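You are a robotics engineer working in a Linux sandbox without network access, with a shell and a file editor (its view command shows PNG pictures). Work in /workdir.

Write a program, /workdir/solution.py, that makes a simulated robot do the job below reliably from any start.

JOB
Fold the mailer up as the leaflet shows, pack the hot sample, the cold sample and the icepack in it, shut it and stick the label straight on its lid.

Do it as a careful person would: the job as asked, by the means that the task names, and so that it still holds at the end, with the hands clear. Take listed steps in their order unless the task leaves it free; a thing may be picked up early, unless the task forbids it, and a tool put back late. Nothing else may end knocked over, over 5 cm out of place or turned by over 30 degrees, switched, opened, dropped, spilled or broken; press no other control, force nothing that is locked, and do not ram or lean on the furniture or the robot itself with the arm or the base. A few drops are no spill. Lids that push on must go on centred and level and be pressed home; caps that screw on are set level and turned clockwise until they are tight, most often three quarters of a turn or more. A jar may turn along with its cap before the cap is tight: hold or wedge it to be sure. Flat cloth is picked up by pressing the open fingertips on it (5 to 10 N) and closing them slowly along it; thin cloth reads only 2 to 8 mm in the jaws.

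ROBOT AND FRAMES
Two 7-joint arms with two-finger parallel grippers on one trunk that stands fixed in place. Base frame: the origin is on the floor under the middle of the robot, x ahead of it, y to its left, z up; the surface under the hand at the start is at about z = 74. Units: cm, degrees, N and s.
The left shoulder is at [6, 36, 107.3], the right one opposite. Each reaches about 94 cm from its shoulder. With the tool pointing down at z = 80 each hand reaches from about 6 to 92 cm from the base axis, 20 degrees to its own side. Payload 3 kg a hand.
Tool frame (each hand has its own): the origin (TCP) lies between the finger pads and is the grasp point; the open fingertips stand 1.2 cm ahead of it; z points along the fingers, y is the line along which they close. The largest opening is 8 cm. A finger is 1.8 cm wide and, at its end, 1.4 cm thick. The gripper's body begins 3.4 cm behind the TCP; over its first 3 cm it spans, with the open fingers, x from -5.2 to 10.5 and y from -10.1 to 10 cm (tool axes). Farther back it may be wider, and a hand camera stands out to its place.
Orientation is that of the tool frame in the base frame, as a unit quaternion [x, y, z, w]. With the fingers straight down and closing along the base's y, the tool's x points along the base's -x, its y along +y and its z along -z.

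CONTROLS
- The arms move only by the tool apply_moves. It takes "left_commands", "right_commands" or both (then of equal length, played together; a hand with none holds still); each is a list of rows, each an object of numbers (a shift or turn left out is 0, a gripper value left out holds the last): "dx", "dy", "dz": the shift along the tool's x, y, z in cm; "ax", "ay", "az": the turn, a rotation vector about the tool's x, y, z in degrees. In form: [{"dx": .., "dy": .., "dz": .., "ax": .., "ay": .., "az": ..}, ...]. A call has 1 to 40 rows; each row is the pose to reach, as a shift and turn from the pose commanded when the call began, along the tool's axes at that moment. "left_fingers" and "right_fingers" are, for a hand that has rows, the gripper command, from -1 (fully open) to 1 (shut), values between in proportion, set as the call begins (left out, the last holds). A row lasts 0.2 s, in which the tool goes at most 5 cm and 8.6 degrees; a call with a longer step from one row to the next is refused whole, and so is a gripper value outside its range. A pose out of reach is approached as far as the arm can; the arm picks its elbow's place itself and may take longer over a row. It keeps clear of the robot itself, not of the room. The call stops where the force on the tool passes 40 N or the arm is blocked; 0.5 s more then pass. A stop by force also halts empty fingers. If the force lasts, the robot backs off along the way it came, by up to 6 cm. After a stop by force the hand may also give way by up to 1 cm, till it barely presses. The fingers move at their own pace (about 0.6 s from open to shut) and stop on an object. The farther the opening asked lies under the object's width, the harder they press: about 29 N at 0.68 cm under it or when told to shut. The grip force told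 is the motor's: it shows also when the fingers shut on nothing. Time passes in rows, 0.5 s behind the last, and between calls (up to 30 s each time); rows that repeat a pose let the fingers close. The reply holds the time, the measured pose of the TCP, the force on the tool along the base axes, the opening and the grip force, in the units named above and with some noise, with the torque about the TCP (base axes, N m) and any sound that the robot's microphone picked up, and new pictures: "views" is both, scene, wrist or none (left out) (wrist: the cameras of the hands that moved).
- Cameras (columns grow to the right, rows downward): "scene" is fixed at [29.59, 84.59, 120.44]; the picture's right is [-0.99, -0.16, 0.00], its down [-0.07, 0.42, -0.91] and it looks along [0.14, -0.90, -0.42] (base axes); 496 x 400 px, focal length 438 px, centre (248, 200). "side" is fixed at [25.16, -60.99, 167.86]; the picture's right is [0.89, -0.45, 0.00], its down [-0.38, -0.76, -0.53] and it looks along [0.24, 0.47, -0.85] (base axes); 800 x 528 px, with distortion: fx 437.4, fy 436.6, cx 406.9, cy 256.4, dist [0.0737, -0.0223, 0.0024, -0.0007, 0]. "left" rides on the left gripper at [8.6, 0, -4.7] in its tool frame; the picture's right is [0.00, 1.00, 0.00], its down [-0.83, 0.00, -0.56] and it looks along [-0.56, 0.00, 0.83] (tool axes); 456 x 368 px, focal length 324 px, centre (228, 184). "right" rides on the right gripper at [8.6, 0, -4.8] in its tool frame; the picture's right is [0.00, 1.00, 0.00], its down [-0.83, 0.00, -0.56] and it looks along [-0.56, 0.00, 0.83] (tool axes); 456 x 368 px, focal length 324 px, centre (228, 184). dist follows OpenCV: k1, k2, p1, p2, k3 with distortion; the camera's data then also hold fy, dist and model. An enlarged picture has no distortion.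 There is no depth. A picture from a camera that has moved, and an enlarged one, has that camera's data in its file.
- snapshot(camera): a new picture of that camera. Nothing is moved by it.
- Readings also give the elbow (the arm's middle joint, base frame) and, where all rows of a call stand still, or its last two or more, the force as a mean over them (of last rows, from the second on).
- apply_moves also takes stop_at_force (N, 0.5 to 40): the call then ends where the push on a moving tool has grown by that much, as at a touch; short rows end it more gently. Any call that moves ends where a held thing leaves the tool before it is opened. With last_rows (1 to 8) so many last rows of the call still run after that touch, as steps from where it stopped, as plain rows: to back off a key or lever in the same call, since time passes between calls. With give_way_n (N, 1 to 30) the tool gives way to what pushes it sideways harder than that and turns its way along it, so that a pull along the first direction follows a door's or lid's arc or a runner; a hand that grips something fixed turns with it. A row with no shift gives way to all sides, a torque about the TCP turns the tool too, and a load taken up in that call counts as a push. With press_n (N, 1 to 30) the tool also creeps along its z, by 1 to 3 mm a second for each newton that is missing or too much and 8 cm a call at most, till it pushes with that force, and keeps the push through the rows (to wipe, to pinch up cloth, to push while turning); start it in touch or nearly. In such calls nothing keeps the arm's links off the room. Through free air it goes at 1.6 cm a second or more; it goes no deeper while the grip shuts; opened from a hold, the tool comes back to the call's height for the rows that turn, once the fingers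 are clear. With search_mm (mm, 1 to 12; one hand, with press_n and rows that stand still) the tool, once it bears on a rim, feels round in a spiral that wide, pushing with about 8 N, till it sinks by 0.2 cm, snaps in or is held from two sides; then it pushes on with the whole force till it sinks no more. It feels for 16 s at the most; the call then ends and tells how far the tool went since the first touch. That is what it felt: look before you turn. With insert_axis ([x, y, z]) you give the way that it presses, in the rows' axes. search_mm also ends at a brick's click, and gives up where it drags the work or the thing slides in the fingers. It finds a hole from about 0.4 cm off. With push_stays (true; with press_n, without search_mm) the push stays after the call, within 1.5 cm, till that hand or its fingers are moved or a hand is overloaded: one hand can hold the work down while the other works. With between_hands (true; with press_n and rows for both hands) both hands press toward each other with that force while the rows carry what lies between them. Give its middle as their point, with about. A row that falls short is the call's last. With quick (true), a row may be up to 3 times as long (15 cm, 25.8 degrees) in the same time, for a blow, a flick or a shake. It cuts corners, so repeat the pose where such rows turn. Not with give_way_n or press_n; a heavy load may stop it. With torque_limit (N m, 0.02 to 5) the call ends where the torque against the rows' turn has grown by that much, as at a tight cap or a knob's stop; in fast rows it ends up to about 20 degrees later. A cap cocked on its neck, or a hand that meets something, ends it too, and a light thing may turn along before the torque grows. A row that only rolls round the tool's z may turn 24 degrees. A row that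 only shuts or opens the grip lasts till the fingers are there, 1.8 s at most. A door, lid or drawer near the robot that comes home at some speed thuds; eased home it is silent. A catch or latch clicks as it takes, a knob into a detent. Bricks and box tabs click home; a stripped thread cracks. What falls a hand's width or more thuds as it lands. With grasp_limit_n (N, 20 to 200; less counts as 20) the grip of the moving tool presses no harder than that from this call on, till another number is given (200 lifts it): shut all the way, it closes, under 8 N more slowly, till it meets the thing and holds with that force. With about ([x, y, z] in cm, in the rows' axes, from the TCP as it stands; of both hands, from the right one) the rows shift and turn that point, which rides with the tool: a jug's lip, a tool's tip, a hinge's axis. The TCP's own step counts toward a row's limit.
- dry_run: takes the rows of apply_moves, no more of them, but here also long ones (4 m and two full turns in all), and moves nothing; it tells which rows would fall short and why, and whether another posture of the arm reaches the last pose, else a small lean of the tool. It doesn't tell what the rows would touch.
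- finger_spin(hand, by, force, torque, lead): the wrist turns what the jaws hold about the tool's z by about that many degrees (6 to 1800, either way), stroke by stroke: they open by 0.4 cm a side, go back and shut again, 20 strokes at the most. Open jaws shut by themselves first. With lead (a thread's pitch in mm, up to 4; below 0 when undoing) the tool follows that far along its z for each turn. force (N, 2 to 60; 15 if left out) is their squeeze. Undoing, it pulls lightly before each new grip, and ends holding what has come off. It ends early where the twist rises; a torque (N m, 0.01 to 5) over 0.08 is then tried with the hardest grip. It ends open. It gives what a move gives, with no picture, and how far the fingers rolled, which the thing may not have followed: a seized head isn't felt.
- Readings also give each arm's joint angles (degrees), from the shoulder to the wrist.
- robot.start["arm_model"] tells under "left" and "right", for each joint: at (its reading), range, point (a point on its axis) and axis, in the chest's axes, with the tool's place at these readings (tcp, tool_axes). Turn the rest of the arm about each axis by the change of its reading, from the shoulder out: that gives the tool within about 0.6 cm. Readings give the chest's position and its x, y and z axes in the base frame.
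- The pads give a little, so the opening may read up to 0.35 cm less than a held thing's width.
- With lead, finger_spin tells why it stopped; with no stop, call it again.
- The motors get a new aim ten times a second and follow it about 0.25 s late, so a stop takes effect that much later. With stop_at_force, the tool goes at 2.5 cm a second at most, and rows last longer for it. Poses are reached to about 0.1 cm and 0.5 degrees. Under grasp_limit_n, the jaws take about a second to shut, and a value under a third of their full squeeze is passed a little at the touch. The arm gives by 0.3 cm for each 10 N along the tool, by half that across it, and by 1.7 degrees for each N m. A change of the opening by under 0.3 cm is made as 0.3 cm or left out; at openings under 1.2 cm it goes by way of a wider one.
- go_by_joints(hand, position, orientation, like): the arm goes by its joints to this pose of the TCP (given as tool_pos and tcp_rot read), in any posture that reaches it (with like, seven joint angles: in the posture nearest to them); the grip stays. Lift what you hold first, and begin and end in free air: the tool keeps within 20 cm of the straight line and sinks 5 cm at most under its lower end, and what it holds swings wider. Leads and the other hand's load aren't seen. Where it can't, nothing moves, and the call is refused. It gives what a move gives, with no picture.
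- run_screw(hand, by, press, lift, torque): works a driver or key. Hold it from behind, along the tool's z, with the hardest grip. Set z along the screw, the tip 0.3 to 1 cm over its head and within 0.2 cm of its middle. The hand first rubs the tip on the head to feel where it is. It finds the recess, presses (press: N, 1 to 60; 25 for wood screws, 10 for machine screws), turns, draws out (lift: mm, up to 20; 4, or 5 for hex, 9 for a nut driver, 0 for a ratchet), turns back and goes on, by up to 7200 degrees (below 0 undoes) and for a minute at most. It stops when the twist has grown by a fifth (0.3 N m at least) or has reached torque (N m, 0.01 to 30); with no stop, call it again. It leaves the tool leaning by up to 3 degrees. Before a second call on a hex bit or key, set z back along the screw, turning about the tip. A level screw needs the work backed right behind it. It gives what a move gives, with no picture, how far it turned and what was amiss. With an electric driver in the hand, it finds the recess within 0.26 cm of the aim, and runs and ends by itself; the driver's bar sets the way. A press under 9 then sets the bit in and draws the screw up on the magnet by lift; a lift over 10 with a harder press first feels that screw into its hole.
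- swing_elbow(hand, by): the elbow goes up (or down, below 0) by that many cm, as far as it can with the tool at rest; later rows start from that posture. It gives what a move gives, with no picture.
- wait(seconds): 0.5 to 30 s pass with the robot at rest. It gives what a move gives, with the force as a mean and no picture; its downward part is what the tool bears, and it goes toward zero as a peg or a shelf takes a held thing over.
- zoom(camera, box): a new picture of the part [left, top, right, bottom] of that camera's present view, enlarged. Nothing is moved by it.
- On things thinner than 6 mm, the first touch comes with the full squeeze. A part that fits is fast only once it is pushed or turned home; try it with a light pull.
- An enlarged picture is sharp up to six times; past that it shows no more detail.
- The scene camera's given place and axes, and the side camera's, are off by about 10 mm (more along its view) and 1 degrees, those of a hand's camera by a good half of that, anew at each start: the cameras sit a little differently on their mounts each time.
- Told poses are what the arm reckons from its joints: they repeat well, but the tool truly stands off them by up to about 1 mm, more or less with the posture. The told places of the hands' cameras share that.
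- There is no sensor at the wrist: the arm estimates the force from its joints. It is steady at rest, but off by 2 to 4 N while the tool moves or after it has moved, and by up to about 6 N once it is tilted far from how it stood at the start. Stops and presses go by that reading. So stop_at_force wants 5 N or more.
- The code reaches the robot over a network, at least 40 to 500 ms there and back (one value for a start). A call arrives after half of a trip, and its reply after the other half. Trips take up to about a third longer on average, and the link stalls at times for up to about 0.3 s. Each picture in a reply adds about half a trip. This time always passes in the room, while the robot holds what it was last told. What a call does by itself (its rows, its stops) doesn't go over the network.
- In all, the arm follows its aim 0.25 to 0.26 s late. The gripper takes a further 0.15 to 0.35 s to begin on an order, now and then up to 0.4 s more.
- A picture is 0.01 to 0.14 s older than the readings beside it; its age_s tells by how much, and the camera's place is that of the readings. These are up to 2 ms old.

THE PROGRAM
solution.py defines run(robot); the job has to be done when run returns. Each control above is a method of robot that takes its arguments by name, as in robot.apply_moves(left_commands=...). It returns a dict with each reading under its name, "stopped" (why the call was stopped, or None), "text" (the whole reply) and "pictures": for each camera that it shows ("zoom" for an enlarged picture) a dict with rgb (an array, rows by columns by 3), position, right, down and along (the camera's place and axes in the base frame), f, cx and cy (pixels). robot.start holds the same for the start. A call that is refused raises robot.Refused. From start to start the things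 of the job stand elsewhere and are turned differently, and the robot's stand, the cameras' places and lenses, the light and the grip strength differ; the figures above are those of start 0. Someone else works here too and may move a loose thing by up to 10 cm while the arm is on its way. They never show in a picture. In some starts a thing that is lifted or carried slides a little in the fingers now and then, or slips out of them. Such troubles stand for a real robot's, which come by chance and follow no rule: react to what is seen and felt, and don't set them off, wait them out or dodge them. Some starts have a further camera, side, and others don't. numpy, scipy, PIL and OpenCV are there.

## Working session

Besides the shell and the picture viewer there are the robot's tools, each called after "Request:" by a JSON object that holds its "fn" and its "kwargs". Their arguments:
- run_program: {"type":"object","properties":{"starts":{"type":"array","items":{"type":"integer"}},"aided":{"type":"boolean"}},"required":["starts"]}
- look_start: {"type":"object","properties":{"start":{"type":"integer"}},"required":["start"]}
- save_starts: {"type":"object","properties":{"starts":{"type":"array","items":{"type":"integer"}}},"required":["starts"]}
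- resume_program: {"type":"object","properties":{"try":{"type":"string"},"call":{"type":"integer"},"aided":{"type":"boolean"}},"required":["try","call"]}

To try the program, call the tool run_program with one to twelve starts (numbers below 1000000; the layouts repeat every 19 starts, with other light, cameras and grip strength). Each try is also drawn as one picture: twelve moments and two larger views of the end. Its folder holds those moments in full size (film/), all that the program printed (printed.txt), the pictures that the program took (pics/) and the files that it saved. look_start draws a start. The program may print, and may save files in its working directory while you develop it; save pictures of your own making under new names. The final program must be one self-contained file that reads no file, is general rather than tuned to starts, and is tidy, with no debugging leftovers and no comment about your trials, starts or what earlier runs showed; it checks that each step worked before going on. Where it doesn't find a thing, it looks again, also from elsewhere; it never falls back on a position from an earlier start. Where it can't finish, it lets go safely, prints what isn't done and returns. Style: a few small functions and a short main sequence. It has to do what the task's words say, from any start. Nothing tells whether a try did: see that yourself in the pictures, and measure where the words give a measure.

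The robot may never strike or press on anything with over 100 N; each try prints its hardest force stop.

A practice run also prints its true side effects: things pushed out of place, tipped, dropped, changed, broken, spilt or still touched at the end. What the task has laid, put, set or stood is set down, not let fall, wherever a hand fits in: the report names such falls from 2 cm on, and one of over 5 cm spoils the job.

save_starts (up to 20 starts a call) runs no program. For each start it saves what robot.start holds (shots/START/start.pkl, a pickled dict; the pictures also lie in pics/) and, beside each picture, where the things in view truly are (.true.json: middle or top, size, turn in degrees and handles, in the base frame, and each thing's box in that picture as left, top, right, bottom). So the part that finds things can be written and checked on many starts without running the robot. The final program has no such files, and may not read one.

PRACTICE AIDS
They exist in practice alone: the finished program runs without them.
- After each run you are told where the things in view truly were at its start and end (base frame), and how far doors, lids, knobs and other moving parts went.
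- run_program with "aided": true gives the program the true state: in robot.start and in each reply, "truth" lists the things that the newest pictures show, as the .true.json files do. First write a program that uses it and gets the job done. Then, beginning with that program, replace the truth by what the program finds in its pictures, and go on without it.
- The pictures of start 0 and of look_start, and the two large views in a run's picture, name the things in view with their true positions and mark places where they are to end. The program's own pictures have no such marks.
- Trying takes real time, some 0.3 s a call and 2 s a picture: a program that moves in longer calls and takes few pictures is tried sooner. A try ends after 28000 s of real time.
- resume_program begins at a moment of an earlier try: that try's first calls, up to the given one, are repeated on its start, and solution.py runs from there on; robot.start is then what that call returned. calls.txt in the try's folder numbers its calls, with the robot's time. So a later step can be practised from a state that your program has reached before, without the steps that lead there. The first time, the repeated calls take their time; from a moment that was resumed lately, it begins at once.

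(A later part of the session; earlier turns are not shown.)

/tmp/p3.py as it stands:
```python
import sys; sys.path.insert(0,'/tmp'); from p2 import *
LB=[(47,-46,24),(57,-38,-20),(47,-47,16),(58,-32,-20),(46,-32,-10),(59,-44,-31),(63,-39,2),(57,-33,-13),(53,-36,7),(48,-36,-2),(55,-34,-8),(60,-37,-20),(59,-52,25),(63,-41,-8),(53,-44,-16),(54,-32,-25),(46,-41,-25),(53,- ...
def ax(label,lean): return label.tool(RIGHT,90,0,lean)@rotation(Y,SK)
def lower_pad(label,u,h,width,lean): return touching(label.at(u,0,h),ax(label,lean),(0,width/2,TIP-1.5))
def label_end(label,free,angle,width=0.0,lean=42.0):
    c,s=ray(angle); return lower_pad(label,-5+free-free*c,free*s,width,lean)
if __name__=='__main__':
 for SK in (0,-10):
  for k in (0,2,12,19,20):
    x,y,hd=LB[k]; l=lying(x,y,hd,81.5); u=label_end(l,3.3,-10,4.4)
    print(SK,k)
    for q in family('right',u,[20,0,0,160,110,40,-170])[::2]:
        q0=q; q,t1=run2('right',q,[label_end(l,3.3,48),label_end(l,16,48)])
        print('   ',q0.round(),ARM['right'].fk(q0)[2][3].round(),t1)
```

```bash
cd /workdir; cat dev/src/p3.py
```

```text
# ------------------------------------------------------------------------------------------------- room on the table

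HAND_PLAN = np.array([(-5.2, -2), (-5.2, 2), (-3, 10.2), (3, 10.2), (11, 2), (11, -2), (3, -10.2), (-3, -10.2)])


class Room:
    """The table's near edge, and how far each spot on the table is from what stands there besides the mailer."""
    CELL, CORNER = 0.25, np.array([5, -60])

    def __init__(self, views, blank):
        xs, ys = np.arange(self.CORNER[0], 100, self.CELL), np.arange(self.CORNER[1], 60, self.CELL)
        bare = votes(views, wood, grid(xs, ys, TABLE))
        rise = np.convolve(bare[xs < 45][:, abs(ys) < 35].mean(1), [0.25] * 4 + [-0.25] * 4, "valid")
        if rise.max() < 0.6:
            raise Missed("the table's edge was not seen")
        self.edge = xs[rise.argmax() + 4]
        taken = np.uint8((bare == -1) & (xs > self.edge + 1)[:, None])
        cv2.fillPoly(taken, [np.int32((blank.spread(BLANK)[:, :2] - self.CORNER)[:, ::-1] / self.CELL + 0.5)], 0)
        taken = cv2.morphologyEx(taken, cv2.MORPH_OPEN, np.ones((9, 9)))
        self.free = self.CELL * (distance_transform_edt(1 - taken) - distance_transform_edt(taken))

    def crowding(self, places, outline, margin=1.5):
        """For places (x, y, heading): by how much the outline there comes nearer to other things than the margin."""
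        u, v = np.vstack([outline, along(outline, 1.0)[0]]).T
        x, y, heading = np.moveaxis(np.asarray(places, float), -1, 0)[..., None]
        cos, sin = ray(heading)
        cells = [(x + cos * u - sin * v - self.CORNER[0]) / self.CELL, (y + sin * u + cos * v - self.CORNER[1]) / self.CELL]
        return (margin - map_coordinates(self.free, cells, order=1, mode="nearest").min(-1)).clip(0)

    def station(self, outline, xs, closest, start=None):
        """A place square to the robot where the outline has room, also on the way from start.

        The nearer its x comes to the closest that the arms can work at, the nearer it keeps to the robot's middle.
        """
        places = np.array([(x, y, 0) for x in xs for y in np.arange(-12, 8, 0.5) if abs(y) < 3 + 2 * (x - closest)])
        cost = self.crowding(places, outline) ** 2 + 0.04 * abs(places[:, 1]) + 0.04 * abs(places[:, 0] - xs[0])
        if start:
            cost += self.crowding((places + (start.x, start.y, 0)) / 2, outline, 0.5) ** 2
        return lying(*places[cost.argmin()])

    def route(self, start, goal):
        """Places by which the flat blank gets from start to goal, with a bend that keeps it off other things."""
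        start, goal = np.array(start), np.array(goal)
        bends = np.array([(start + goal) / 2 + (dx, dy, turn * (goal - start)[2]) for dx in range(-8, 9, 2)
                          for dy in range(-10, 11, 2) for turn in (-0.5, -0.25, 0, 0.25, 0.5)])
        routes = np.concatenate([np.linspace(start, bends, 7, axis=1)[:, 1:], np.linspace(bends, goal, 7, axis=1)[:, 1:]], 1)
        lengths = sum(np.linalg.norm((bends - end) * (1, 1, 0.3), axis=1) for end in (start, goal))
        crowded = np.maximum(self.crowding(routes, BLANK), self.crowding(routes, rectangle(12, 14.6, -16.2, 16.2)))
        return routes[((crowded ** 2).sum(1) + 0.2 * lengths).argmin()]

    def hand_yaw(self, side, spots):
        """The turn of an upright hand, camera outwards if it may be, with which it has room all along these spots."""
        yaws = np.arange(85, -66, -10)
        places = [[(*spot[:2], 180 - side * yaw) for spot in spots] for yaw in yaws]
        return yaws[(self.crowding(places, HAND_PLAN, 4).max(1) - 0.002 * yaws).argmin()]


class Job:
    """What the steps share."""

    def __init__(self, robot):
        self.arms, self.attempt = Arms(robot), 0
        self.room = self.box = self.camera_side = None
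```

```bash
cd /workdir; cat dev/src/p4.py; cat dev/harness.py; cat dev/mk2.sh
```

```text
# -------------------------------------------------------------------------------------------------- finding the things

BOX_EDGE = along(rectangle(-6.04, 6.04, -10.44, 10.44))
BOX_FRONT = tuple(part[BOX_EDGE[0][:, 0] < 4] for part in BOX_EDGE)


def slanted_views(arms, blank):
    arms.both(lambda side: [viewing(side, blank.at(6, 0, 0) + 5 * side * Y, 44, 85, 32)], OPEN)
    return arms.look(LEFT, RIGHT)


def survey(job):
    """Find the flat blank, true up the hand cameras on its outline and map the table."""
    arms, x = job.arms, (47, 54, 42, 50)[job.attempt]
    arms.mount = {side: np.zeros(6) for side in HAND}
    arms.both(lambda side: [viewing(side, (x, 20 * side, TABLE), 56, 0, 10)], OPEN)
    views = arms.look(LEFT, RIGHT)
    blank, quality = find(views, MAILER, lying(x, 0), 35)
    if quality < 0.6:
        raise Missed("the flat mailer was not found")
    views += slanted_views(arms, blank)
    job.box, seen = fit_edge(views, blank, along(BLANK), CARD, (20, 10, 4, 3), list(arms.mount.values()))
    if seen < 0.4:
        raise Missed("the mailer's outline does not fit the pictures")
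    job.room = Room(views, job.box)


def locate_blank(job):
    views = slanted_views(job.arms, job.box)
    job.box, seen = fit_edge(views, find(views, MAILER, job.box, 20)[0], along(BLANK), CARD, (10, 4, 3))
    if seen < 0.4:
        raise Missed("the flat mailer was not found")


def confirm_blank(job):
    """With the hands about to touch it, see that the blank still lies where it was."""
    points, normals = along(BLANK)
    wrong = 0
    for view in job.arms.look(LEFT, RIGHT):
        for colour, offset in ((card, 0.7), (wood, -0.7)):
            spots = job.box.spread(points + offset * normals) + CREASE * UP
            sight = view.camera().origin - spots
            wrong += (votes([view], colour, spots[sight[:, 2] > 0.35 * np.linalg.norm(sight, axis=1)]) > 0).sum()
    if wrong > 12:
        raise Missed("the mailer has been moved")


def watching(box, side, yaw=85):
    """A pose from which a hand keeps the upright box in sight and is out of the other's way."""
    return viewing(side, box.at(0, 0, 3), 45, yaw, 46)


def locate_box(job, *sides):
    """Update the upright box's place from the watching hands' pictures."""
    for yaw in (75, 100, 85):
        box, seen = fit_edge(job.arms.look(*sides), job.box, BOX_FRONT, LID_TOP, (60, 60, 20, 6, 3))
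        if seen > 0.4:
            job.box = box
            return
        job.arms.move({side: [watching(job.box, side, yaw)] for side in sides})
    raise Trouble("the box was not seen")


def search(arms, side, thing, spots, least):
    """Look for a thing from above one spot after another."""
    for x, y in spots:
        arms.go(side, viewing(side, (x, y, thing.top), 36, 0, 5), grip=OPEN)
        place, quality = find(arms.look(side), thing, lying(x, y), 24)
        if quality > least:
            return place
    raise Trouble(f"the {thing.name} was not found")


# ------------------------------------------------------------------------------------------------ front and back wall

def shove(job, goal):
    """Slide the blank with a shut gripper standing in each notch between back ear and wing."""
    arms, box = job.arms, job.box
    route = [lying(*place) for place in job.room.route((box.x, box.y, box.heading), (goal.x + 1.5, goal.y, 0))]
    yaw = {side: job.room.hand_yaw(side, [place.at(13.3, 14.35 * side, 0) for place in [box] + route]) for side in HAND}

    def peg(place, side, height=0.05):
        return touching(place.at(13.3, 14.35 * side, height), goal.tool(side, yaw[side]))

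    arms.both(lambda side: [peg(box, side, 14)], SHUT)
    arms.both(lambda side: [peg(box, side, 1.0)])
    confirm_blank(job)
    arms.both(lambda side: [peg(box, side)], step=0.25)
    arms.both(lambda side: [peg(place, side) for place in route + [goal.shifted(-0.6), goal]], step=1.2, turn=3)
    arms.both(lambda side: [peg(goal, side, 14)])
    job.box = goal


def square_up(job):
    """Bring the blank square to the table's edge, with the front wall jutting out over it."""
    goal = job.room.station(BLANK, [job.room.edge + 9.2], 32)
    if job.attempt:
        locate_blank(job)
    for _ in range(TRIES):
        shift, turn = goal.apart(job.box)
        if shift < 1.3 and turn < 4:
            return
        shove(job, goal)
        locate_blank(job)
    raise Trouble("the blank would not slide into place")


def on_tuck(box, height, u=26.5, v=-7):
    return touching(box.at(u, v, height), box.tool(RIGHT, 90, 23), (FINGER_X, 0, TIP))


def pinch_front_wall(job):
    """The right hand holds the tuck flap down; the left lifts the front wall by its edge and pinches it."""
    arms, box = job.arms, job.box

    def under_edge(u, height, lean):
        return touching(box.at(u, 7, height), box.tool(LEFT, 90, 0, lean), (0, -OPEN / 2, -0.4))

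    arms.move({RIGHT: [on_tuck(box, 12), on_tuck(box, 0.9)],
               LEFT: [Frame(box.at(-8, 7, 12), box.tool(LEFT, 90)), under_edge(-13.3, 3, 17)]}, {RIGHT: SHUT, LEFT: OPEN})
    confirm_blank(job)
    arms.go(RIGHT, on_tuck(box, -0.2), on_tuck(box, -0.2), step=0.2)
    arms.go(LEFT, under_edge(-12.7, 0, 17), step=1)
    arms.go(LEFT, under_edge(-12.1, 0, 17), under_edge(-11.9, 0.6, 22), under_edge(-11.7, 1.6, 31),
            under_edge(-11.4, 3.4, 44), step=0.3, turn=3)
    arms.pinch(LEFT, failure=Missed)


def on_front_wall(box, crease, floor, fold):
    """The left hand's pinch, with the floor raised by an angle about its back crease, and the front wall folded."""
    u, w = np.array(crease) + 2 * FRONT * ray(180 - floor) + 3.65 * ray(180 - floor - fold)
    return Frame(box.at(u, 7, w), box.tool(LEFT, 90, 0, 90 - floor - fold))


def raise_walls(job):
    """Swing the floor over onto the lid to crease the back wall, and set it down with the front wall upright."""
    square_up(job)
    pinch_front_wall(job)
    arms, box = job.arms, job.box

    def swung(angle):
        lift = np.interp(angle, [0, 15, 100, 130], [0, 3, 3, 0])
        crease = (FRONT + WALL + np.interp(angle, [120, 150], [0, -2.5]), CREASE) + WALL * ray(180 - lift)
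        return on_front_wall(box, crease, angle + lift, np.interp(angle, [0, 30, 60, 100, 140], [36, 30, 20, 8, 0]))

    def lowered(angle):
        return on_front_wall(box, (FRONT, 0.24), angle, np.interp(angle, [0, 30, 80], [90, 50, 14]))

    arms.go(LEFT, *map(swung, range(15, 111, 5)), slip=Trouble)
    arms.go(RIGHT, on_tuck(box, 2), on_tuck(box, 9, v=-12), on_tuck(box, 16, 20, -28))
    arms.go(LEFT, *map(swung, (115, 120, 125, 128, 131, 134, 136, 138, 140, 141, 142, 143, 144, 144)), slip=Trouble)
    arms.go(LEFT, *map(swung, range(139, 79, -5)), *map(lowered, range(80, -1, -5)), slip=Trouble)


# -------------------------------------------------------------------------------------------------------------- ears

EARS_PLAN = {LEFT: np.array([(-6, -23.6), (-6, 23.6), (6, 23.6), (10, 15), (10, -15), (6, -23.6)]),
             RIGHT: np.array([(-9, -25), (-6, 23.6), (6, 23.6), (10, 15), (20, -24), (11, -30)])}


def holding(box, side, fold=90.0, press=0.0):
    """The pinch on the front wall by which a hand holds the box, pressing it down by so much."""
    pose = Frame(box.at(-FRONT, 6.6 * side, 5.0), box.tool(side, 90, 30))
    return pose.turned(box.v, fold - 90, box.at(-FRONT, 0, CREASE)).moved(-press * UP)


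def make_room(job, side):
    """Move the box in the left hand's first pinch to where one side's ears can be folded, and press it down there."""
    def pinch(box, height):
        return on_front_wall(box, (FRONT, 0.24 + height), 0, 90)

    goal = job.room.station(EARS_PLAN[side], [x for x in (42, 40, 44, 38, 46, 48) if x > job.room.edge + 6.5], 38, job.box)
    job.arms.go(LEFT, pinch(job.box, 0.7), pinch(goal, 0.7), pinch(goal, 0.1), step=1.5, turn=3, slip=Trouble)
    job.arms.go(LEFT, pinch(goal, -0.25), step=0.2)
    job.box = goal


def hand_over(arms, box, side, fold=90.0):
    """Pinch the front wall with this hand, then let go with the other."""
    pose = holding(box, side, fold)
    arms.go(side, pose.shifted(w=-4.2), grip=2.5)
    arms.go(side, pose.shifted(w=-1.5), step=2)
    arms.go(side, pose, step=0.3)
    arms.pinch(side)
    arms.go(-side, *[arms.aim[-side]] * 4, arms.aim[-side].shifted(w=-4.2), grip=2.5)


def park(arms, box, side):
    pose = arms.aim[side]
    arms.go(side, pose.moved(max(0, TABLE + 11 - pose.origin[2]) * UP), Frame(box.at(3, 25 * side, 18), pose.axes))


def fold_back_ear(arms, box, side):
    """Sweep the ear of the leaning back wall inwards with one finger."""
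    up_wall, off_wall = ray(64), ray(154)

    def sweep(angle, gap=0.0):
        (cos, sin), early = ray(angle), np.interp(angle, [25, 80], [1, 0])
        u = FRONT + 4.1 * sin * off_wall[0] + 2.8 * up_wall[0] + gap
        axes = rotation(box.v, 15 * early) @ box.tool(side, max(90 - angle, 0)) @ rotation(Y, -27 * early)
        return touching(box.at(u, side * (9.98 + 4.1 * cos), 2.6 + 0.5 * early), axes, (0, FINGER_Y * side, TIP))

    start = sweep(0, 1.3)
    arms.regroup(side, Frame(box.at(7, 24 * side, 18), box.tool(side, 90)), CAMERA_OUT)
    arms.go(side, start.shifted(w=-5).moved(3 * side * box.v + 3 * UP), start.shifted(w=-4), grip=3)
    arms.go(side, start, *map(sweep, np.arange(7.5, 136, 7.5)), step=1.5)
    arms.go(side, *map(sweep, (120, 105, 90, 80)), sweep(80).moved(6 * UP))


def fold_front_ear(arms, box, side):
    """Sweep the front wall's ear inwards with the shut fingers."""
    def sweep(angle, gap=0.0, up=0.0):
        cos, sin = ray(angle)
        off = FINGER_X * abs(cos) + 1.7 * abs(sin) + CARD / 2 + gap
        spot = box.at(-FRONT + 3.7 * sin - off * cos, side * (9.98 + 3.7 * cos + off * sin), 2.6 + up)
        return touching(spot, box.tool(side))

    arms.go(side, sweep(0, 1.2, 6), sweep(0, 1.2), *map(sweep, range(10, 151, 10)), grip=SHUT)
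    arms.go(side, *map(sweep, (120, 100, 80, 60)), sweep(60, up=7))
    park(arms, box, side)


def fold_right_ears(job):
    make_room(job, RIGHT)
    fold_back_ear(job.arms, job.box, RIGHT)
    fold_front_ear(job.arms, job.box, RIGHT)


def fold_left_ears(job):
    make_room(job, LEFT)
    arms, box = job.arms, job.box
    arms.regroup(RIGHT, Frame(box.at(-2, -20, 18), box.tool(RIGHT, 90)), CAMERA_OUT)
    hand_over(arms, box, RIGHT)
    park(arms, box, LEFT)
    arms.go(RIGHT, holding(box, RIGHT, 90, 0.35), step=0.2)
    fold_back_ear(arms, box, LEFT)
    fold_front_ear(arms, box, LEFT)


# -------------------------------------------------------------------------------------------------------- side walls

ROLLING_PLAN = np.array([(4, -24), (4, 23.6), (10, 23), (15, 19.6), (30, 8), (34, -21), (20, -24)])
PACKING_PLAN = np.array([(-14, -22), (-10, 19), (8, 19), (16, 14), (16, -22)])


def tipped(box, angle=87.0):
    """The box tipped about its floor's back crease, so that it lies on its back wall."""
    return box.turned(box.v, angle, box.at(FRONT, 0, CREASE))


def tipping(upright, on_back, angles):
    return [tipped(upright.towards(on_back, np.interp(angle, [10, 70], [0, 1])), angle) for angle in angles]


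def lay_on_back(job):
    """Lay the box on its back wall, so that the side flaps stand free of the table."""
    arms, room = job.arms, job.room
    goal = room.station(ROLLING_PLAN, [x for x in (35, 33, 31.6) if x < room.edge + 9.5], 31, job.box)
    arms.regroup(LEFT, Frame(job.box.at(-3, 25, 22), job.box.tool(LEFT)), PLAIN)
    boxes = tipping(job.box, goal.shifted(2), np.linspace(5, 87, 17))
    arms.go(RIGHT, *[holding(box, RIGHT, 91, 0.12) for box in boxes], step=2, slip=Trouble)
    arms.go(RIGHT, holding(boxes[-1], RIGHT, 92, 0.2), holding(tipped(goal), RIGHT, 92, 0.2), step=0.5, slip=Trouble)
    job.box = goal


def leaning(box, side, out, back):
    return rotation(box.u, -side * out) @ box.tool(side, 0, 0, back)


def against_flap(box, side, outer, top, inner, along_wall, u, back, out=0.0, gap=0.0):
    """One of the open fingers against the inner wall, with the side flap's three creases bent by these angles."""
    normal, axes = ray(outer + top + inner - 90), leaning(box, side, out, back)
    v, w = (6.32 * ray(outer) + 0.69 * ray(outer + top) + along_wall * ray(outer + top + inner)
            + (CARD / 2 + gap) * normal + (FLANK, CREASE))
    facing = np.clip(4 * (side * normal[0] * box.v + normal[1] * box.w) @ axes, -1, 1)
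    spot = -FINGER_X * facing[0], -side * (3.8 + FINGER_Y / 2) - FINGER_Y / 2 * facing[1], TIP
    return touching(box.at(u, side * v, w), axes, spot)


def astride_wall(box, side, shift, height, width, back, out):
    """The fingers astride the side wall, the outer one's pad on the wall's outside."""
    corner = FINGER_X * abs(ray(back)[1])
    spot = box.at(-0.5, side * (FLANK + shift + corner * abs(ray(out)[1])), height + corner * ray(out)[0] * (width > 2))
    return touching(spot, leaning(box, side, out, back), (0, side * width / 2, TIP))


def swing_flap_over(arms, box, side):
    """Fold the outer wall up against the ears and bend the inner wall over its top."""
    def bend(share):
        return against_flap(box, side, 90, 8 + 44 * share, 8, 3 + 1.5 * share, -3.8 + 2.8 * share, 70 - 40 * share, 52 * share)

    hold, box = box, box.shifted(w=0.15)
    start = against_flap(box, side, 0, 0, 0, 3, -3.8, 82, gap=2)
    arms.go(-side, holding(hold, -side, 84, 0.25), step=0.15, turn=2)
    arms.go(side, start.moved(12 * UP + 3 * side * box.v), start.moved(8 * UP), start, grip=7.6)
    arms.go(side, *[against_flap(box, side, a, min(a, 8), min(a, 8), 3, -3.8, 82) for a in range(0, 56, 5)], step=1)
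    rising = [against_flap(box, side, a, 8, 8, 3, -3.8, np.interp(a, [55, 90], [82, 70])) for a in range(60, 91, 5)]
    arms.move({side: rising, -side: [holding(hold, -side, 85, 0.45)]}, step=1)
    arms.go(side, *map(bend, np.linspace(0, 1, 9)[1:]), step=1.2)


def squeeze_flap_in(arms, box, side):
    """Close the fingers on the side wall bit by bit, which rolls the inner wall down into the box."""
    box = box.shifted(w=0.15)
    arms.go(side, astride_wall(box, side, -0.1, 2.9, 7.6, 30, 52), astride_wall(box, side, -0.1, 2.9, 7.6, 26, 40), rows=2)
    for shift, height, width, back, out in ((-0.1, 2.9, 6.6, 22, 33), (-0.1, 2.8, 5.7, 17, 24), (-0.1, 2.7, 4.7, 11, 14),
                                            (0.1, 2.5, 3.7, 5, 6), (0.1, 2.35, 2.8, 0, 4), (0.1, 2.3, 2.0, 0, 4)):
        arms.go(side, astride_wall(box, side, shift, height, width, back, out), grip=width, rows=2)


def lock_flap(arms, box, side):
    """Work the inner wall flat against the outer one, and rock it until its two tabs click into the floor."""
    def wall(back, out):
        return astride_wall(box, side, 0.14 + 0.012 * min(out, 0), 2.6, 1.0, back, out)

    clicks = arms.clicks
    arms.move({side: [astride_wall(box, side, 0.14, 2.5, 1.3, 0, 4)], -side: [holding(box, -side, 86, 0.6)]},
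              {side: SHUT}, rows=5)
    for _ in range(TRIES):
        for _ in range(3):
            arms.go(side, wall(6, 4), wall(-2, 4), wall(0, 4), rows=2)
< truncated lines 322-482 >
...+ bend)


def span(bend):
    return np.linalg.norm(on_lid(0) - on_flap(0, bend))


def tuck_in(arms, box):
    """With one finger on the lid and one on the tuck flap, bend the flap under, lead it inside and press the lid home."""
    def finger(side, spot, lean, width, out=0.0):
        axes = box.tool(side, -90, 65, lean)
        return touching(box.at(spot[0], side * (6.6 + out), spot[1]), axes, (-FINGER_X, -side * width / 2, TIP))

    def front(side, angle, bend, up=0.0, out=0.0):
        return finger(side, on_flap(angle, bend) + (0, up), -25, -span(66), out)

    def across(side, angle, bend):
        du, dw = on_lid(angle) - on_flap(angle, bend)
        return finger(side, on_lid(angle), np.degrees(np.arctan2(dw, du)), span(bend))

    arms.both(lambda side: [front(side, 83, 60, 2, 6), front(side, 83, 60, 2)], span(66))
    arms.both(lambda side: [front(side, 78, 60), front(side, 70, 63), front(side, 62, 66), across(side, 55, 66)], step=1)
    for angle, bend in ((54, 80), (53, 95), (52, 108), (51, 120)):
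        arms.both(lambda side: [across(side, angle, bend)] * 2, span(bend))
    arms.both(lambda side: [across(side, angle, 120) for angle in (45, 40, 35, 30, 26, 22)])
    arms.both(lambda side: [finger(side, on_lid(19), 16, 5.5)] * 3, 5.5)
    arms.both(lambda side: [finger(side, on_lid(17), 10, 7)] * 3, 7)
    arms.both(lambda side: [finger(side, on_lid(angle), 5, 7) for angle in (12, 8, 4, 2, 0, -2, -2)])
    arms.both(lambda side: [finger(side, on_lid(20), 5, 7), finger(side, on_lid(40), 0, 7, 10),
                            Frame(box.at(0, 24 * side, 22), box.tool(side, -60, 30))])


def check_shut(job, side):
    """Seen from one side, no card may show over the far side of the lid."""
    clear = [job.box.at(u, -9.2 * side, LID_TOP + 2) for u in range(-5, 5)]
    if (votes(job.arms.look(side), card, np.array(clear)) > 0).sum() > 2:
        raise Trouble("the lid is not down in the box")


def shut_lid(job):
    bring_lid_forward(job.arms, job.box)
    tuck_in(job.arms, job.box)
    job.arms.regroup(RIGHT, Frame(job.box.at(0, -30, 28), job.box.tool(RIGHT)), PLAIN)
    job.arms.regroup(LEFT, watching(job.box, LEFT), CAMERA_OUT)
    locate_box(job, LEFT)
    check_shut(job, LEFT)


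# ------------------------------------------------------------------------------------------------------------- label

def at_label(label, side, u, height, lean, spot):
    """A spot of the right hand at this place, the hand leaning back and its camera on the given side of the label."""
    return touching(label.at(u, 0, height), label.tool(side, 90, 0, lean) @ rotation(Y, lean / 4), spot)


def lower_pad(label, side, u, height, width, lean):
    """The nearer finger, with the spot of its pad that meets the label's end."""
    return at_label(label, side, u, height, lean, (0, -side * width / 2, TIP - 1.5))


def label_end(label, side, free, angle, width=0.0, lean=42.0):
    """That pad at the label's near end, when so much of the label stands up from where it sticks by this angle."""
    cos, sin = ray(angle)
    return lower_pad(label, side, -5 + free - free * cos, free * sin, width, lean)


def peel_label(job):
    """Lift the label's overhanging end with one finger, pinch it and peel the label off the feeder."""
    arms = job.arms
    label = search(arms, RIGHT, LABEL, [(53, -41), (62, -46), (46, -32)], 0.7)
    label = lying(label.x, label.y, (label.heading + 90) % 180 - 90, LABEL.top)
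    # The wrist reaches this lean only with the camera on that side of the label's line on which the shoulder is.
    side = job.camera_side = LEFT if label.local(SHOULDER[RIGHT])[1] > 1 else RIGHT
    above, under = Frame(label.at(-3, 0, 10), label.tool(side, 60, -20, 15)), label_end(label, side, 3.3, -10, 4.4)
    arms.go(RIGHT, above, under.shifted(w=-5).moved(4 * UP), under.shifted(w=-4), grip=4.4)
    seen, quality = find(arms.look(RIGHT), LABEL, label, 2, 10)
    if quality < 0.5 or label.apart(seen)[0] > 1:
        arms.go(RIGHT, under.shifted(w=-5).moved(4 * UP), above)
        raise Missed("the label has been moved")
    arms.go(RIGHT, under, step=1.5)
    arms.go(RIGHT, *[label_end(label, side, 3.3, angle, 4.4) for angle in (0, 10, 20)], step=0.3)
    for angle, width in ((30, 2.8), (40, 1.3), (48, SHUT)):
        arms.go(RIGHT, label_end(label, side, 3.3, angle, width), grip=width, rows=4)
    arms.go(RIGHT, label_end(label, side, 11, 48), step=0.5)
    arms.go(RIGHT, label_end(label, side, 16, 48), step=1)
    left_behind = [label.at(u, v, 0) for u in range(-2, 3) for v in (-2.6, 2.6)]
    stayed = (votes(arms.look(RIGHT), white, np.array(left_behind)) > 0).sum() > 4
    arms.go(RIGHT, above.moved(6 * label.u + 8 * UP))
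    if stayed:
        raise Missed("the label did not come off the feeder")


def label_place(box):
    return box.shifted(0, -2, LID_TOP)


def stick_label(job):
    """Lay the label on from its far end, pin it with the upper finger and open the lower one off its glue."""
    arms, side = job.arms, job.camera_side
    yaws = (0, 100, 200) if side == LEFT else (0, 50)
    arms.go(RIGHT, *[Frame(job.box.at(5, -14, 24), job.box.tool(RIGHT, yaw)) for yaw in yaws])
    locate_box(job, LEFT)
    label = label_place(job.box).shifted(-0.3)

    def pinning(height, width, lean):
        return at_label(label, side, 0, height, lean, (0, side * width / 2, TIP))

    laying = [label_end(label, side, *way, lean=45) for way in ((10, 52), (10, 45), (10, 35), (7.6, 34), (4.5, 37))]
    opening = ((-4.05, 2.7, 2, 40), (-4.15, 2.6, 4.2, 30), (-4.25, 2.3, 4.2, 15), (-4.35, 2.0, 4.2, -3))
    arms.go(RIGHT, Frame(label.at(0, 0, 17), label.tool(RIGHT, 170 + 80 * side, -15, 20)), laying[0].moved(6 * UP),
            laying[0].moved(UP))
    arms.go(RIGHT, *laying, step=0.4)
    arms.go(RIGHT, *[lower_pad(label, side, *way) for way in opening], grip=4.2)
    arms.go(RIGHT, pinning(0.3, 4.2, -5), pinning(-0.35, 4.2, -6), pinning(-0.35, 4.2, -6), step=0.35)
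    for width, lean in ((5.5, -5), (6.8, -4), (OPEN, -3)):
        arms.go(RIGHT, pinning(-0.35, width, lean), grip=width, rows=2)
    arms.go(RIGHT, pinning(4, OPEN, -3), pinning(9, OPEN, -3))


def press_label(job):
    """Press the label on along its length, take the hands away and see that it is straight."""
    arms, label = job.arms, label_place(job.box)

    def dab(u, height):
        return touching(label.at(u, 0, height), label.tool(RIGHT, 90))

    arms.regroup(RIGHT, dab(3.3, 9), CAMERA_OUT)
    for u in (3.3, 0, -3.3):
        arms.go(RIGHT, dab(u, 2.5), dab(u, 0.7), grip=SHUT, rows=2)
        arms.go(RIGHT, dab(u, -0.25), dab(u, -0.25), dab(u, 0.7), step=0.25)
    arms.go(RIGHT, dab(-3.3, 10), watching(job.box, RIGHT), grip=OPEN)
    locate_box(job, LEFT, RIGHT)
    seen, quality = find(arms.look(LEFT, RIGHT), LABEL, label_place(job.box), 5, 30, TABLE + LID_TOP)
    if quality < 0.7 or label_place(job.box).apart(seen)[1] > 5:
        raise Trouble("the label does not lie straight on the lid")
    check_shut(job, LEFT)


# --------------------------------------------------------------------------------------------------------------- job

STEPS = [
    ("find the mailer", survey),
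    ("fold up the front and back walls", raise_walls),
    ("fold in the right ears", fold_right_ears),
    ("fold in the left ears", fold_left_ears),
    ("roll in the left side", roll_left_side),
    ("roll in the right side", roll_right_side),
    ("stand the box up", stand_up),
    ("crease the tuck flap", crease_tuck),
    ("pack the hot sample", lambda job: pack(job, HOT, -5.1)),
    ("pack the cold sample", lambda job: pack(job, COLD, 0)),
    ("pack the icepack", lambda job: pack(job, ICEPACK, 5.1)),
    ("crease the wings", crease_wings),
    ("shut the lid", shut_lid),
    ("peel off the label", peel_label),
    ("stick the label on", stick_label),
    ("press the label on", press_label),
]


def do(job, step):
    """Carry out a step, beginning it again after a miss."""
    for job.attempt in range(TRIES):
        try:
            return step(job)
        except Missed:
            if job.attempt == TRIES - 1:
                raise
            job.arms.withdraw()


def run(robot):
    job = Job(robot)
    for done, (name, step) in enumerate(STEPS):
        try:
            do(job, step)
        except (Trouble, robot.Refused) as trouble:
            print(f"Could not {name}: {trouble}. Not done: {', '.join(name for name, _ in STEPS[done:])}.")
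            return job.arms.withdraw()


# ======================= development harness =======================
import pickle, glob, sys, os, traceback
np.set_printoptions(precision=2, suppress=True, linewidth=200)
LOG = []; TRUTH = {}; SAVED = []
SH = {'front wall': 'F', 'back wall': 'B', 'lid': 'lid', 'tuck flap': 'tuck'}
def short(n):
    n = n[7:]
    if n in SH: return SH[n]
    w = n.split()
    return w[0][0].upper() + {'front ear': 'fe', 'back ear': 'be', 'outer wall': 'ow', 'wall top': 'wt', 'inner wall': 'iw', 'lid wing': 'wing'}[' '.join(w[1:])]
def say(*a):
    with open('log.txt', 'a') as f: print(*a, file=f)
def caller():
    f = sys._getframe(2); names = []
    while f:
        n = f.f_code.co_name
        if n not in ('send', 'move', 'go', 'both', 'grip', 'do', 'run', 'wrapped', 'call', 'step', '<lambda>', '<listcomp>', 'look') and f.f_globals is globals(): names.append(f'{n}:{f.f_lineno}')
        f = f.f_back
    return ' '.join(names[:2])
def folds(things, hide=()):
    return ' '.join(f"{short(n)}={t['now']:.0f}" for n, t in sorted(things.items()) if 'now' in t and n.startswith('mailer ') and abs(t['now']) > 1.5 and short(n) not in hide)
def boxerr(job):
    t = TRUTH.get('mailer')
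    if not t or job.box is None: return ''
    b = tipped(job.box) if t['tilt'] > 45 else job.box
    return f"box{(np.array(t['centre']) - b.origin).round(1)} {(t['yaw'] + 90 - job.box.heading + 180) % 360 - 180:.1f} tilt{t['tilt']}"
class Spy:
    def __init__(s, robot):
        s.robot, s.n, s.job = robot, 0, None; s.start, s.Refused = robot.start, robot.Refused
    def __getattr__(s, name):
        def call(**k):
            who = caller()
            if name == 'apply_moves' and who.split(':')[0] in WATCH: k['views'] = 'wrist'
            try: r = getattr(s.robot, name)(**k); s.n += 1
            except s.Refused as e: say('REFUSED', who, e); raise
            T = {t['name']: t for t in r.get('truth') or []}; TRUTH.update(T)
            if name != 'snapshot':
                odd = [l[:260] for l in r['text'].split('\n') if l and not l.startswith(('time_s', 'left_', 'right_', 'chest', 'stops so', 'left joints', 'right joints', 'head pan', 'hardest press')) and 'png' not in l and 'hardest press' not in l and 'head pan' not in l]
                hands = [h for h in HAND.values() if h + '_commands' in k or k.get('hand') == h]
                say(f"  {s.n} t={r['time_s']} {who}", *[f"{h[0].upper()}{'*' * (h in hands)} F{np.round(r[h + '_wrist_force']).astype(int).tolist()} o{r[h + '_opening']}" + (f" q{np.round(r[h + '_joint angles']).astype(int).tolist()} e{r[h + '_elbow'][1]:.0f}" if h in hands else '') for h in HAND.values()], folds(T), boxerr(s.job) if 'mailer' in T else '', '!!' + str(odd) if odd else '')
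            return r
        return call
WATCH = ('pinch', 'lock_flap', 'swing_flap_over', 'fold_back_ear', 'fold_front_ear', 'tuck_in', 'crease_tuck', 'bring_lid_forward')
def spy_on(name, report):
    f = globals()[name]
    def wrapped(*a, **k):
        r = f(*a, **k); report(r, *a, **k); return r
    globals()[name] = wrapped
def off(f, t, add=0, per=360):
    return f"err{np.array([f.x - t['centre'][0], f.y - t['centre'][1], (f.heading - t['yaw'] - add + per / 2) % per - per / 2]).round(2)}" if t else ''
spy_on('fit_edge', lambda r, *a, **k: say('   fit', np.array([r[0].x, r[0].y, r[0].heading]), round(r[1], 2), off(r[0], TRUTH.get('mailer'), 90)))
spy_on('find', lambda r, v, th, *a, **k: say('   find', th.name, np.array([r[0].x, r[0].y, r[0].heading]), round(float(r[1]), 2), off(r[0], TRUTH.get(th.name), 90 * (th in (MAILER, LABEL)), 180)))
def pack_state(job, k, t):
    a = job.arms
    return dict(k=k, t=t, pos={s: a.pose(s).origin for s in HAND}, aim={s: (f.origin, f.axes) for s, f in a.aim.items()}, mount=a.mount, gain=a.gain, cs=job.camera_side, box=(job.box.origin, job.box.axes), edge=job.room.edge)
def overview(job):
    T = {}
    for c in ('scene', 'side'):
        if c in CAMS: T.update({t['name']: t for t in job.arms.robot.snapshot(camera=c).get('truth') or []})
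    return T
def run(robot):
    global CAMS
    spy = Spy(robot); job = spy.job = Job(spy); first = 0; CAMS = ['scene']
    try: robot.snapshot(camera='side'); CAMS.append('side'); spy.n += 1
    except robot.Refused: pass
    if robot.start['time_s'] > 0:
        for f in sorted(glob.glob('/workdir/runs/*/steps.pkl')):
            free, states = pickle.load(open(f, 'rb'))
            for S in states:
                if abs(S['t'] - robot.start['time_s']) < 3 and all(np.linalg.norm(S['pos'][s] - job.arms.pose(s).origin) < 0.1 for s in HAND):
                    first, src = S['k'], f; job.box = Frame(*S['box']); job.arms.aim = {s: Frame(*v) for s, v in S['aim'].items()}; job.arms.mount = S['mount']; job.arms.gain = S['gain']; job.camera_side = S['cs']
                    job.room = Room.__new__(Room); job.room.free, job.room.edge = free, S['edge']
        say('resumed', first, src)
    for k, (name, step) in list(enumerate(STEPS))[first:LAST]:
        def wrapped(job):
            try: return step(job)
            except Missed as e: say('MISSED', name, e); print('missed', name, e); raise
        failed = None
        try: do(job, wrapped)
        except Exception as e:
            failed = e; say('FAILED', name, repr(e), '' if isinstance(e, Trouble) else traceback.format_exc()); print('FAILED', name, repr(e)[:150])
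        n = spy.n
        if job.room and not failed:
            SAVED.append(pack_state(job, k + 1, job.arms.reading['time_s'])); pickle.dump((np.float32(job.room.free), SAVED), open('steps.pkl', 'wb'))
        T = overview(job)
        say(f"STEP {k} {name} call={n} t={job.arms.reading['time_s']}", boxerr(job) if 'mailer' in T else '', folds(T),
            *[f"{n[:3]}{job.box.local(np.array(T[n]['centre'])).round(1)}/{T[n]['yaw'] - job.box.heading:.0f}/{T[n]['tilt']}" for n in ('hot sample', 'cold sample', 'icepack', 'label') if n in T and job.box and np.linalg.norm(job.box.local(np.array(T[n]['centre']))) < 15],
            (job.room.edge, round(job.box.x, 1), round(job.box.y, 1)) if job.room else '')
        if failed: return job.arms.withdraw()
LAST = 99
#!/bin/bash
# mk2.sh [h] [extra...]: build solution.py, with the harness if the first argument is h
cd /workdir; cat dev/src/p1.py dev/src/p2.py dev/src/p3.py dev/src/p4.py > dev/sol.py
if [ "$1" = h ]; then shift; cat dev/sol.py dev/harness.py "$@" > solution.py; else cp dev/sol.py solution.py; fi
python3 -m py_compile solution.py
```

```bash
cd /workdir; sed -n 310,490p dev/src/p4.py
```

```text
def lock_flap(arms, box, side):
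    """Work the inner wall flat against the outer one, and rock it until its two tabs click into the floor."""
    def wall(back, out):
        return astride_wall(box, side, 0.14 + 0.012 * min(out, 0), 2.6, 1.0, back, out)

    clicks = arms.clicks
    arms.move({side: [astride_wall(box, side, 0.14, 2.5, 1.3, 0, 4)], -side: [holding(box, -side, 86, 0.6)]},
              {side: SHUT}, rows=5)
    for _ in range(TRIES):
        for _ in range(3):
            arms.go(side, wall(6, 4), wall(-2, 4), wall(0, 4), rows=2)
            if arms.opening(side) < 1.0:
                break
        for out in (-5, -10, -14):
            arms.go(side, wall(0, out), rows=3)
        if arms.clicks >= clicks + 2:
            arms.go(side, astride_wall(box, side, 0.14, 2.5, 1.0, 0, -8), grip=3, rows=3)
            return arms.go(side, astride_wall(box, side, 0.14, 8.2, 1.0, 22, 0), rows=3)
    raise Trouble("the side wall's tabs did not click home")


def roll_side(arms, box, side):
    swing_flap_over(arms, box, side)
    squeeze_flap_in(arms, box, side)
    lock_flap(arms, box, side)


def roll_left_side(job):
    lay_on_back(job)
    roll_side(job.arms, tipped(job.box), LEFT)


def roll_right_side(job):
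    arms, box = job.arms, tipped(job.box)
    arms.go(LEFT, holding(box, LEFT, 88).shifted(w=-6).moved(3 * box.v), grip=2.5)
    arms.go(RIGHT, holding(box, RIGHT, 89, 0.25))
    hand_over(arms, box, LEFT, 88)
    arms.go(RIGHT, arms.aim[RIGHT].moved(8 * UP - 6 * box.v))
    arms.regroup(RIGHT, Frame(job.box.at(8, -25, 24), job.box.tool(RIGHT)), PLAIN)
    roll_side(arms, box, RIGHT)


def stand_up(job):
    arms, goal = job.arms, job.room.station(PACKING_PLAN, [46], 42)
    arms.go(RIGHT, arms.aim[RIGHT].moved(10 * UP - 8 * job.box.v))
    arms.regroup(RIGHT, Frame(goal.at(2, -25, 28), goal.tool(RIGHT, 90)), CAMERA_OUT)
    boxes = tipping(goal, job.box, np.linspace(87, 0, 18))
    arms.go(LEFT, *[holding(box, LEFT, 89) for box in boxes], step=2, slip=Trouble)
    job.box = goal


# ----------------------------------------------------------------------------------------------------------- packing

def put_in(job, slot):
    """Lower what the left hand holds into the box, leaning the hand so that it clears the walls, and let go."""
    arms, box = job.arms, job.box

    def over(u, v, height):
        return touching(box.at(u, v, height), box.tool(LEFT, 0, -2 * slot, 6))

    arms.go(LEFT, over(-1.5, 15, 9.5), over(0, slot, 9.5), over(0, slot, 4), slip=Missed)
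    arms.go(LEFT, over(0, slot, 2.0 + 0.11 * abs(slot)), step=0.5, slip=Missed)
    arms.go(LEFT, *[arms.aim[LEFT]] * 4, over(0, slot, 8.5), over(-1.5, 15, 8.5), over(-2, 26, 12),
            grip=arms.opening(LEFT) + 0.7)


def pack(job, thing, slot):
    arms, box = job.arms, job.box
    arms.go(RIGHT, watching(box, RIGHT), grip=OPEN)
    item = search(arms, LEFT, thing, [(50, 33), (62, 42), (42, 42), (48, 14)], 0.5)

    def grasp(height):
        axes, away = lying(0, 0).tool(LEFT, (20 - item.heading) % 180 - 20), (item.origin - SHOULDER[LEFT])[:2]
        lean = max(0, 2.6 * (29.5 + 0.35 * height - np.linalg.norm(away))) * (axes[:2, 1] @ away) / np.linalg.norm(away)
        return touching(item.origin + (height - 0.9) * UP, axes @ rotation(X, lean))

    arms.go(LEFT, grasp(7), grip=6.2)
    item, quality = find(arms.look(LEFT), thing, item, 3, 20)
    if quality < 0.5:
        raise Missed(f"the {thing.name} has been moved")
    arms.go(LEFT, grasp(2.5))
    arms.go(LEFT, grasp(0), step=0.8)
    arms.grip(SHUT, LEFT)
    if abs(arms.opening(LEFT) - thing.width) > 0.5:
        raise Missed(f"the fingers did not get hold of the {thing.name}")
    beside = touching(box.at(-3, max(27, box.local(item.origin)[1] - 6), 9.5), box.tool(LEFT))
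    arms.go(LEFT, grasp(5), beside, slip=Missed)
    locate_box(job, RIGHT)
    put_in(job, slot)


# --------------------------------------------------------------------------------------------------------------- lid

def lidded(box, angle):
    """The box's frame carried along with the lid, which is shut at angle 0 and upright at 90."""
    return box.turned(box.v, angle - 90, box.at(FRONT, 0, WALL + CREASE))


def crease_tuck(job):
    """The left hand holds the box; the right pinches the tuck flap and bends it while it leans the lid back."""
    arms, box = job.arms, job.box

    def flap(lid_angle, bend, out=4.3):
        lid = lidded(box, lid_angle)
        crease = lid.at(FRONT, -7, WALL + CREASE + LID)
        return Frame(crease + out * lid.w, lid.tool(RIGHT, 90, -3)).turned(box.v, -bend, crease)

    arms.move({LEFT: [holding(box, LEFT, 90, 0.3)], RIGHT: [flap(90, 0, 10).moved(-8 * box.v)]})
    arms.go(RIGHT, flap(90, 0, 10), flap(90, 0), grip=6)
    arms.pinch(RIGHT)
    arms.go(RIGHT, *[flap(min(90 + bend * 0.5625, 135), bend) for bend in [*range(8, 121, 8), 120]])
    arms.go(RIGHT, *[flap(135 - 10 * share, 120 - 50 * share) for share in np.linspace(0, 1, 7)[1:]])
    arms.go(RIGHT, flap(125, 70), flap(125, 70), flap(120, 65, 10), grip=5)
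    arms.go(RIGHT, Frame(box.at(4, -16, 29), box.tool(RIGHT, 90, -10)))
    arms.regroup(RIGHT, watching(box, RIGHT), CAMERA_OUT)
    arms.go(LEFT, *[arms.aim[LEFT]] * 3, arms.aim[LEFT].shifted(w=-5), Frame(box.at(-5, 22, 16), box.tool(LEFT, 30)), grip=3)


def on_wing(lid, side, bend, out):
    crease = lid.at(FRONT, 9.2 * side, 13.0)
    return Frame(crease + out * side * lid.v, lid.tool(side, -90, 55)).turned(side * lid.w, bend, crease)


def astride_lid(lid, side, out, forward):
    """The fingertips' middle so far outside a wing's crease and so far in front of the lid."""
    return touching(lid.at(FRONT - forward, side * (9.2 + out), 13.9), lid.tool(side, -90, 65), (FINGER_X, 0, TIP))


def behind_wing(lid, side, bend, gap=0.0):
    """The front finger against the outside of a wing that is bent by this angle."""
    (cos, sin), late = ray(bend), np.interp(bend, [80, 100], [0, 0.7])
    out, forward = (5.4 - late) * cos + CREASE * sin + gap, (5.4 - late) * sin - CREASE * cos - 3.15 + late
    return astride_lid(lid, side, out, forward)


def squeezing(lid, side, width, depth=3.3):
    return astride_lid(lid, side, -depth, width / 2 - CARD / 2)


def crease_wings(job):
    """Bend both wings forward by a pinch, then push them on until the fingers can squeeze them onto the lid."""
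    arms = job.arms
    arms.regroup(LEFT, watching(job.box, LEFT), CAMERA_OUT)
    locate_box(job, LEFT, RIGHT)
    lid = lidded(job.box, 110)
    for side in HAND:
        arms.regroup(side, on_wing(lid, side, 0, 13), SIDEWAYS)
    arms.both(lambda side: [on_wing(lid, side, 0, 4)], 5, step=3)
    arms.pinch(LEFT, RIGHT)
    arms.both(lambda side: [on_wing(lid, side, bend, 4) for bend in np.linspace(0, 62, 10)[1:]])
    arms.both(lambda side: [on_wing(lid, side, 62, 4)] * 2 + [on_wing(lid, side, bend, 8) for bend in np.linspace(62, 10, 8)]
              + [behind_wing(lid, side, 31, 1.5)], 4.9)
    arms.both(lambda side: [behind_wing(lid, side, bend) for bend in (31, *range(40, 121, 10))], step=1)
    for width, depth, grip in ((3.2, 3.0, 3.2), (2.0, 3.3, 2.0), (1.4, 3.3, 1.2), (0.8, 3.3, SHUT)):
        arms.both(lambda side: [squeezing(lid, side, width, depth)] * 3, grip)
    if not all(0.45 < arms.opening(side) < 1.0 for side in HAND):
        raise Trouble("the wings are not folded onto the lid")


def bring_lid_forward(arms, box):
    """Bend the lid's own crease so far that the lid stays a little forward of upright, and let the wings spring out."""
    angles = [*np.linspace(110, 58, 8)[1:], 58, 58, *np.linspace(58, 83, 4)[1:]]
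    arms.both(lambda side: [squeezing(lidded(box, angle), side, 0.8) for angle in angles])
    arms.both(lambda side: [squeezing(lidded(box, 83), side, 3.6, depth) for depth in (3.1, 3.1, 2, 1, 0, -1.5, -3)], 3.6)


def on_lid(angle, distance=7.0):
    return (FRONT, WALL + CREASE) + distance * ray(180 - angle) + CARD / 2 * ray(90 - angle)


def on_flap(angle, bend):
    return (FRONT, WALL + CREASE) + LID * ray(180 - angle) + 3 * ray(180 - angle + bend) + CARD / 2 * ray(90 - angle + bend)


def span(bend):
    return np.linalg.norm(on_lid(0) - on_flap(0, bend))


def tuck_in(arms, box):
    """With one finger on the lid and one on the tuck flap, bend the flap under, lead it inside and press the lid home."""
```

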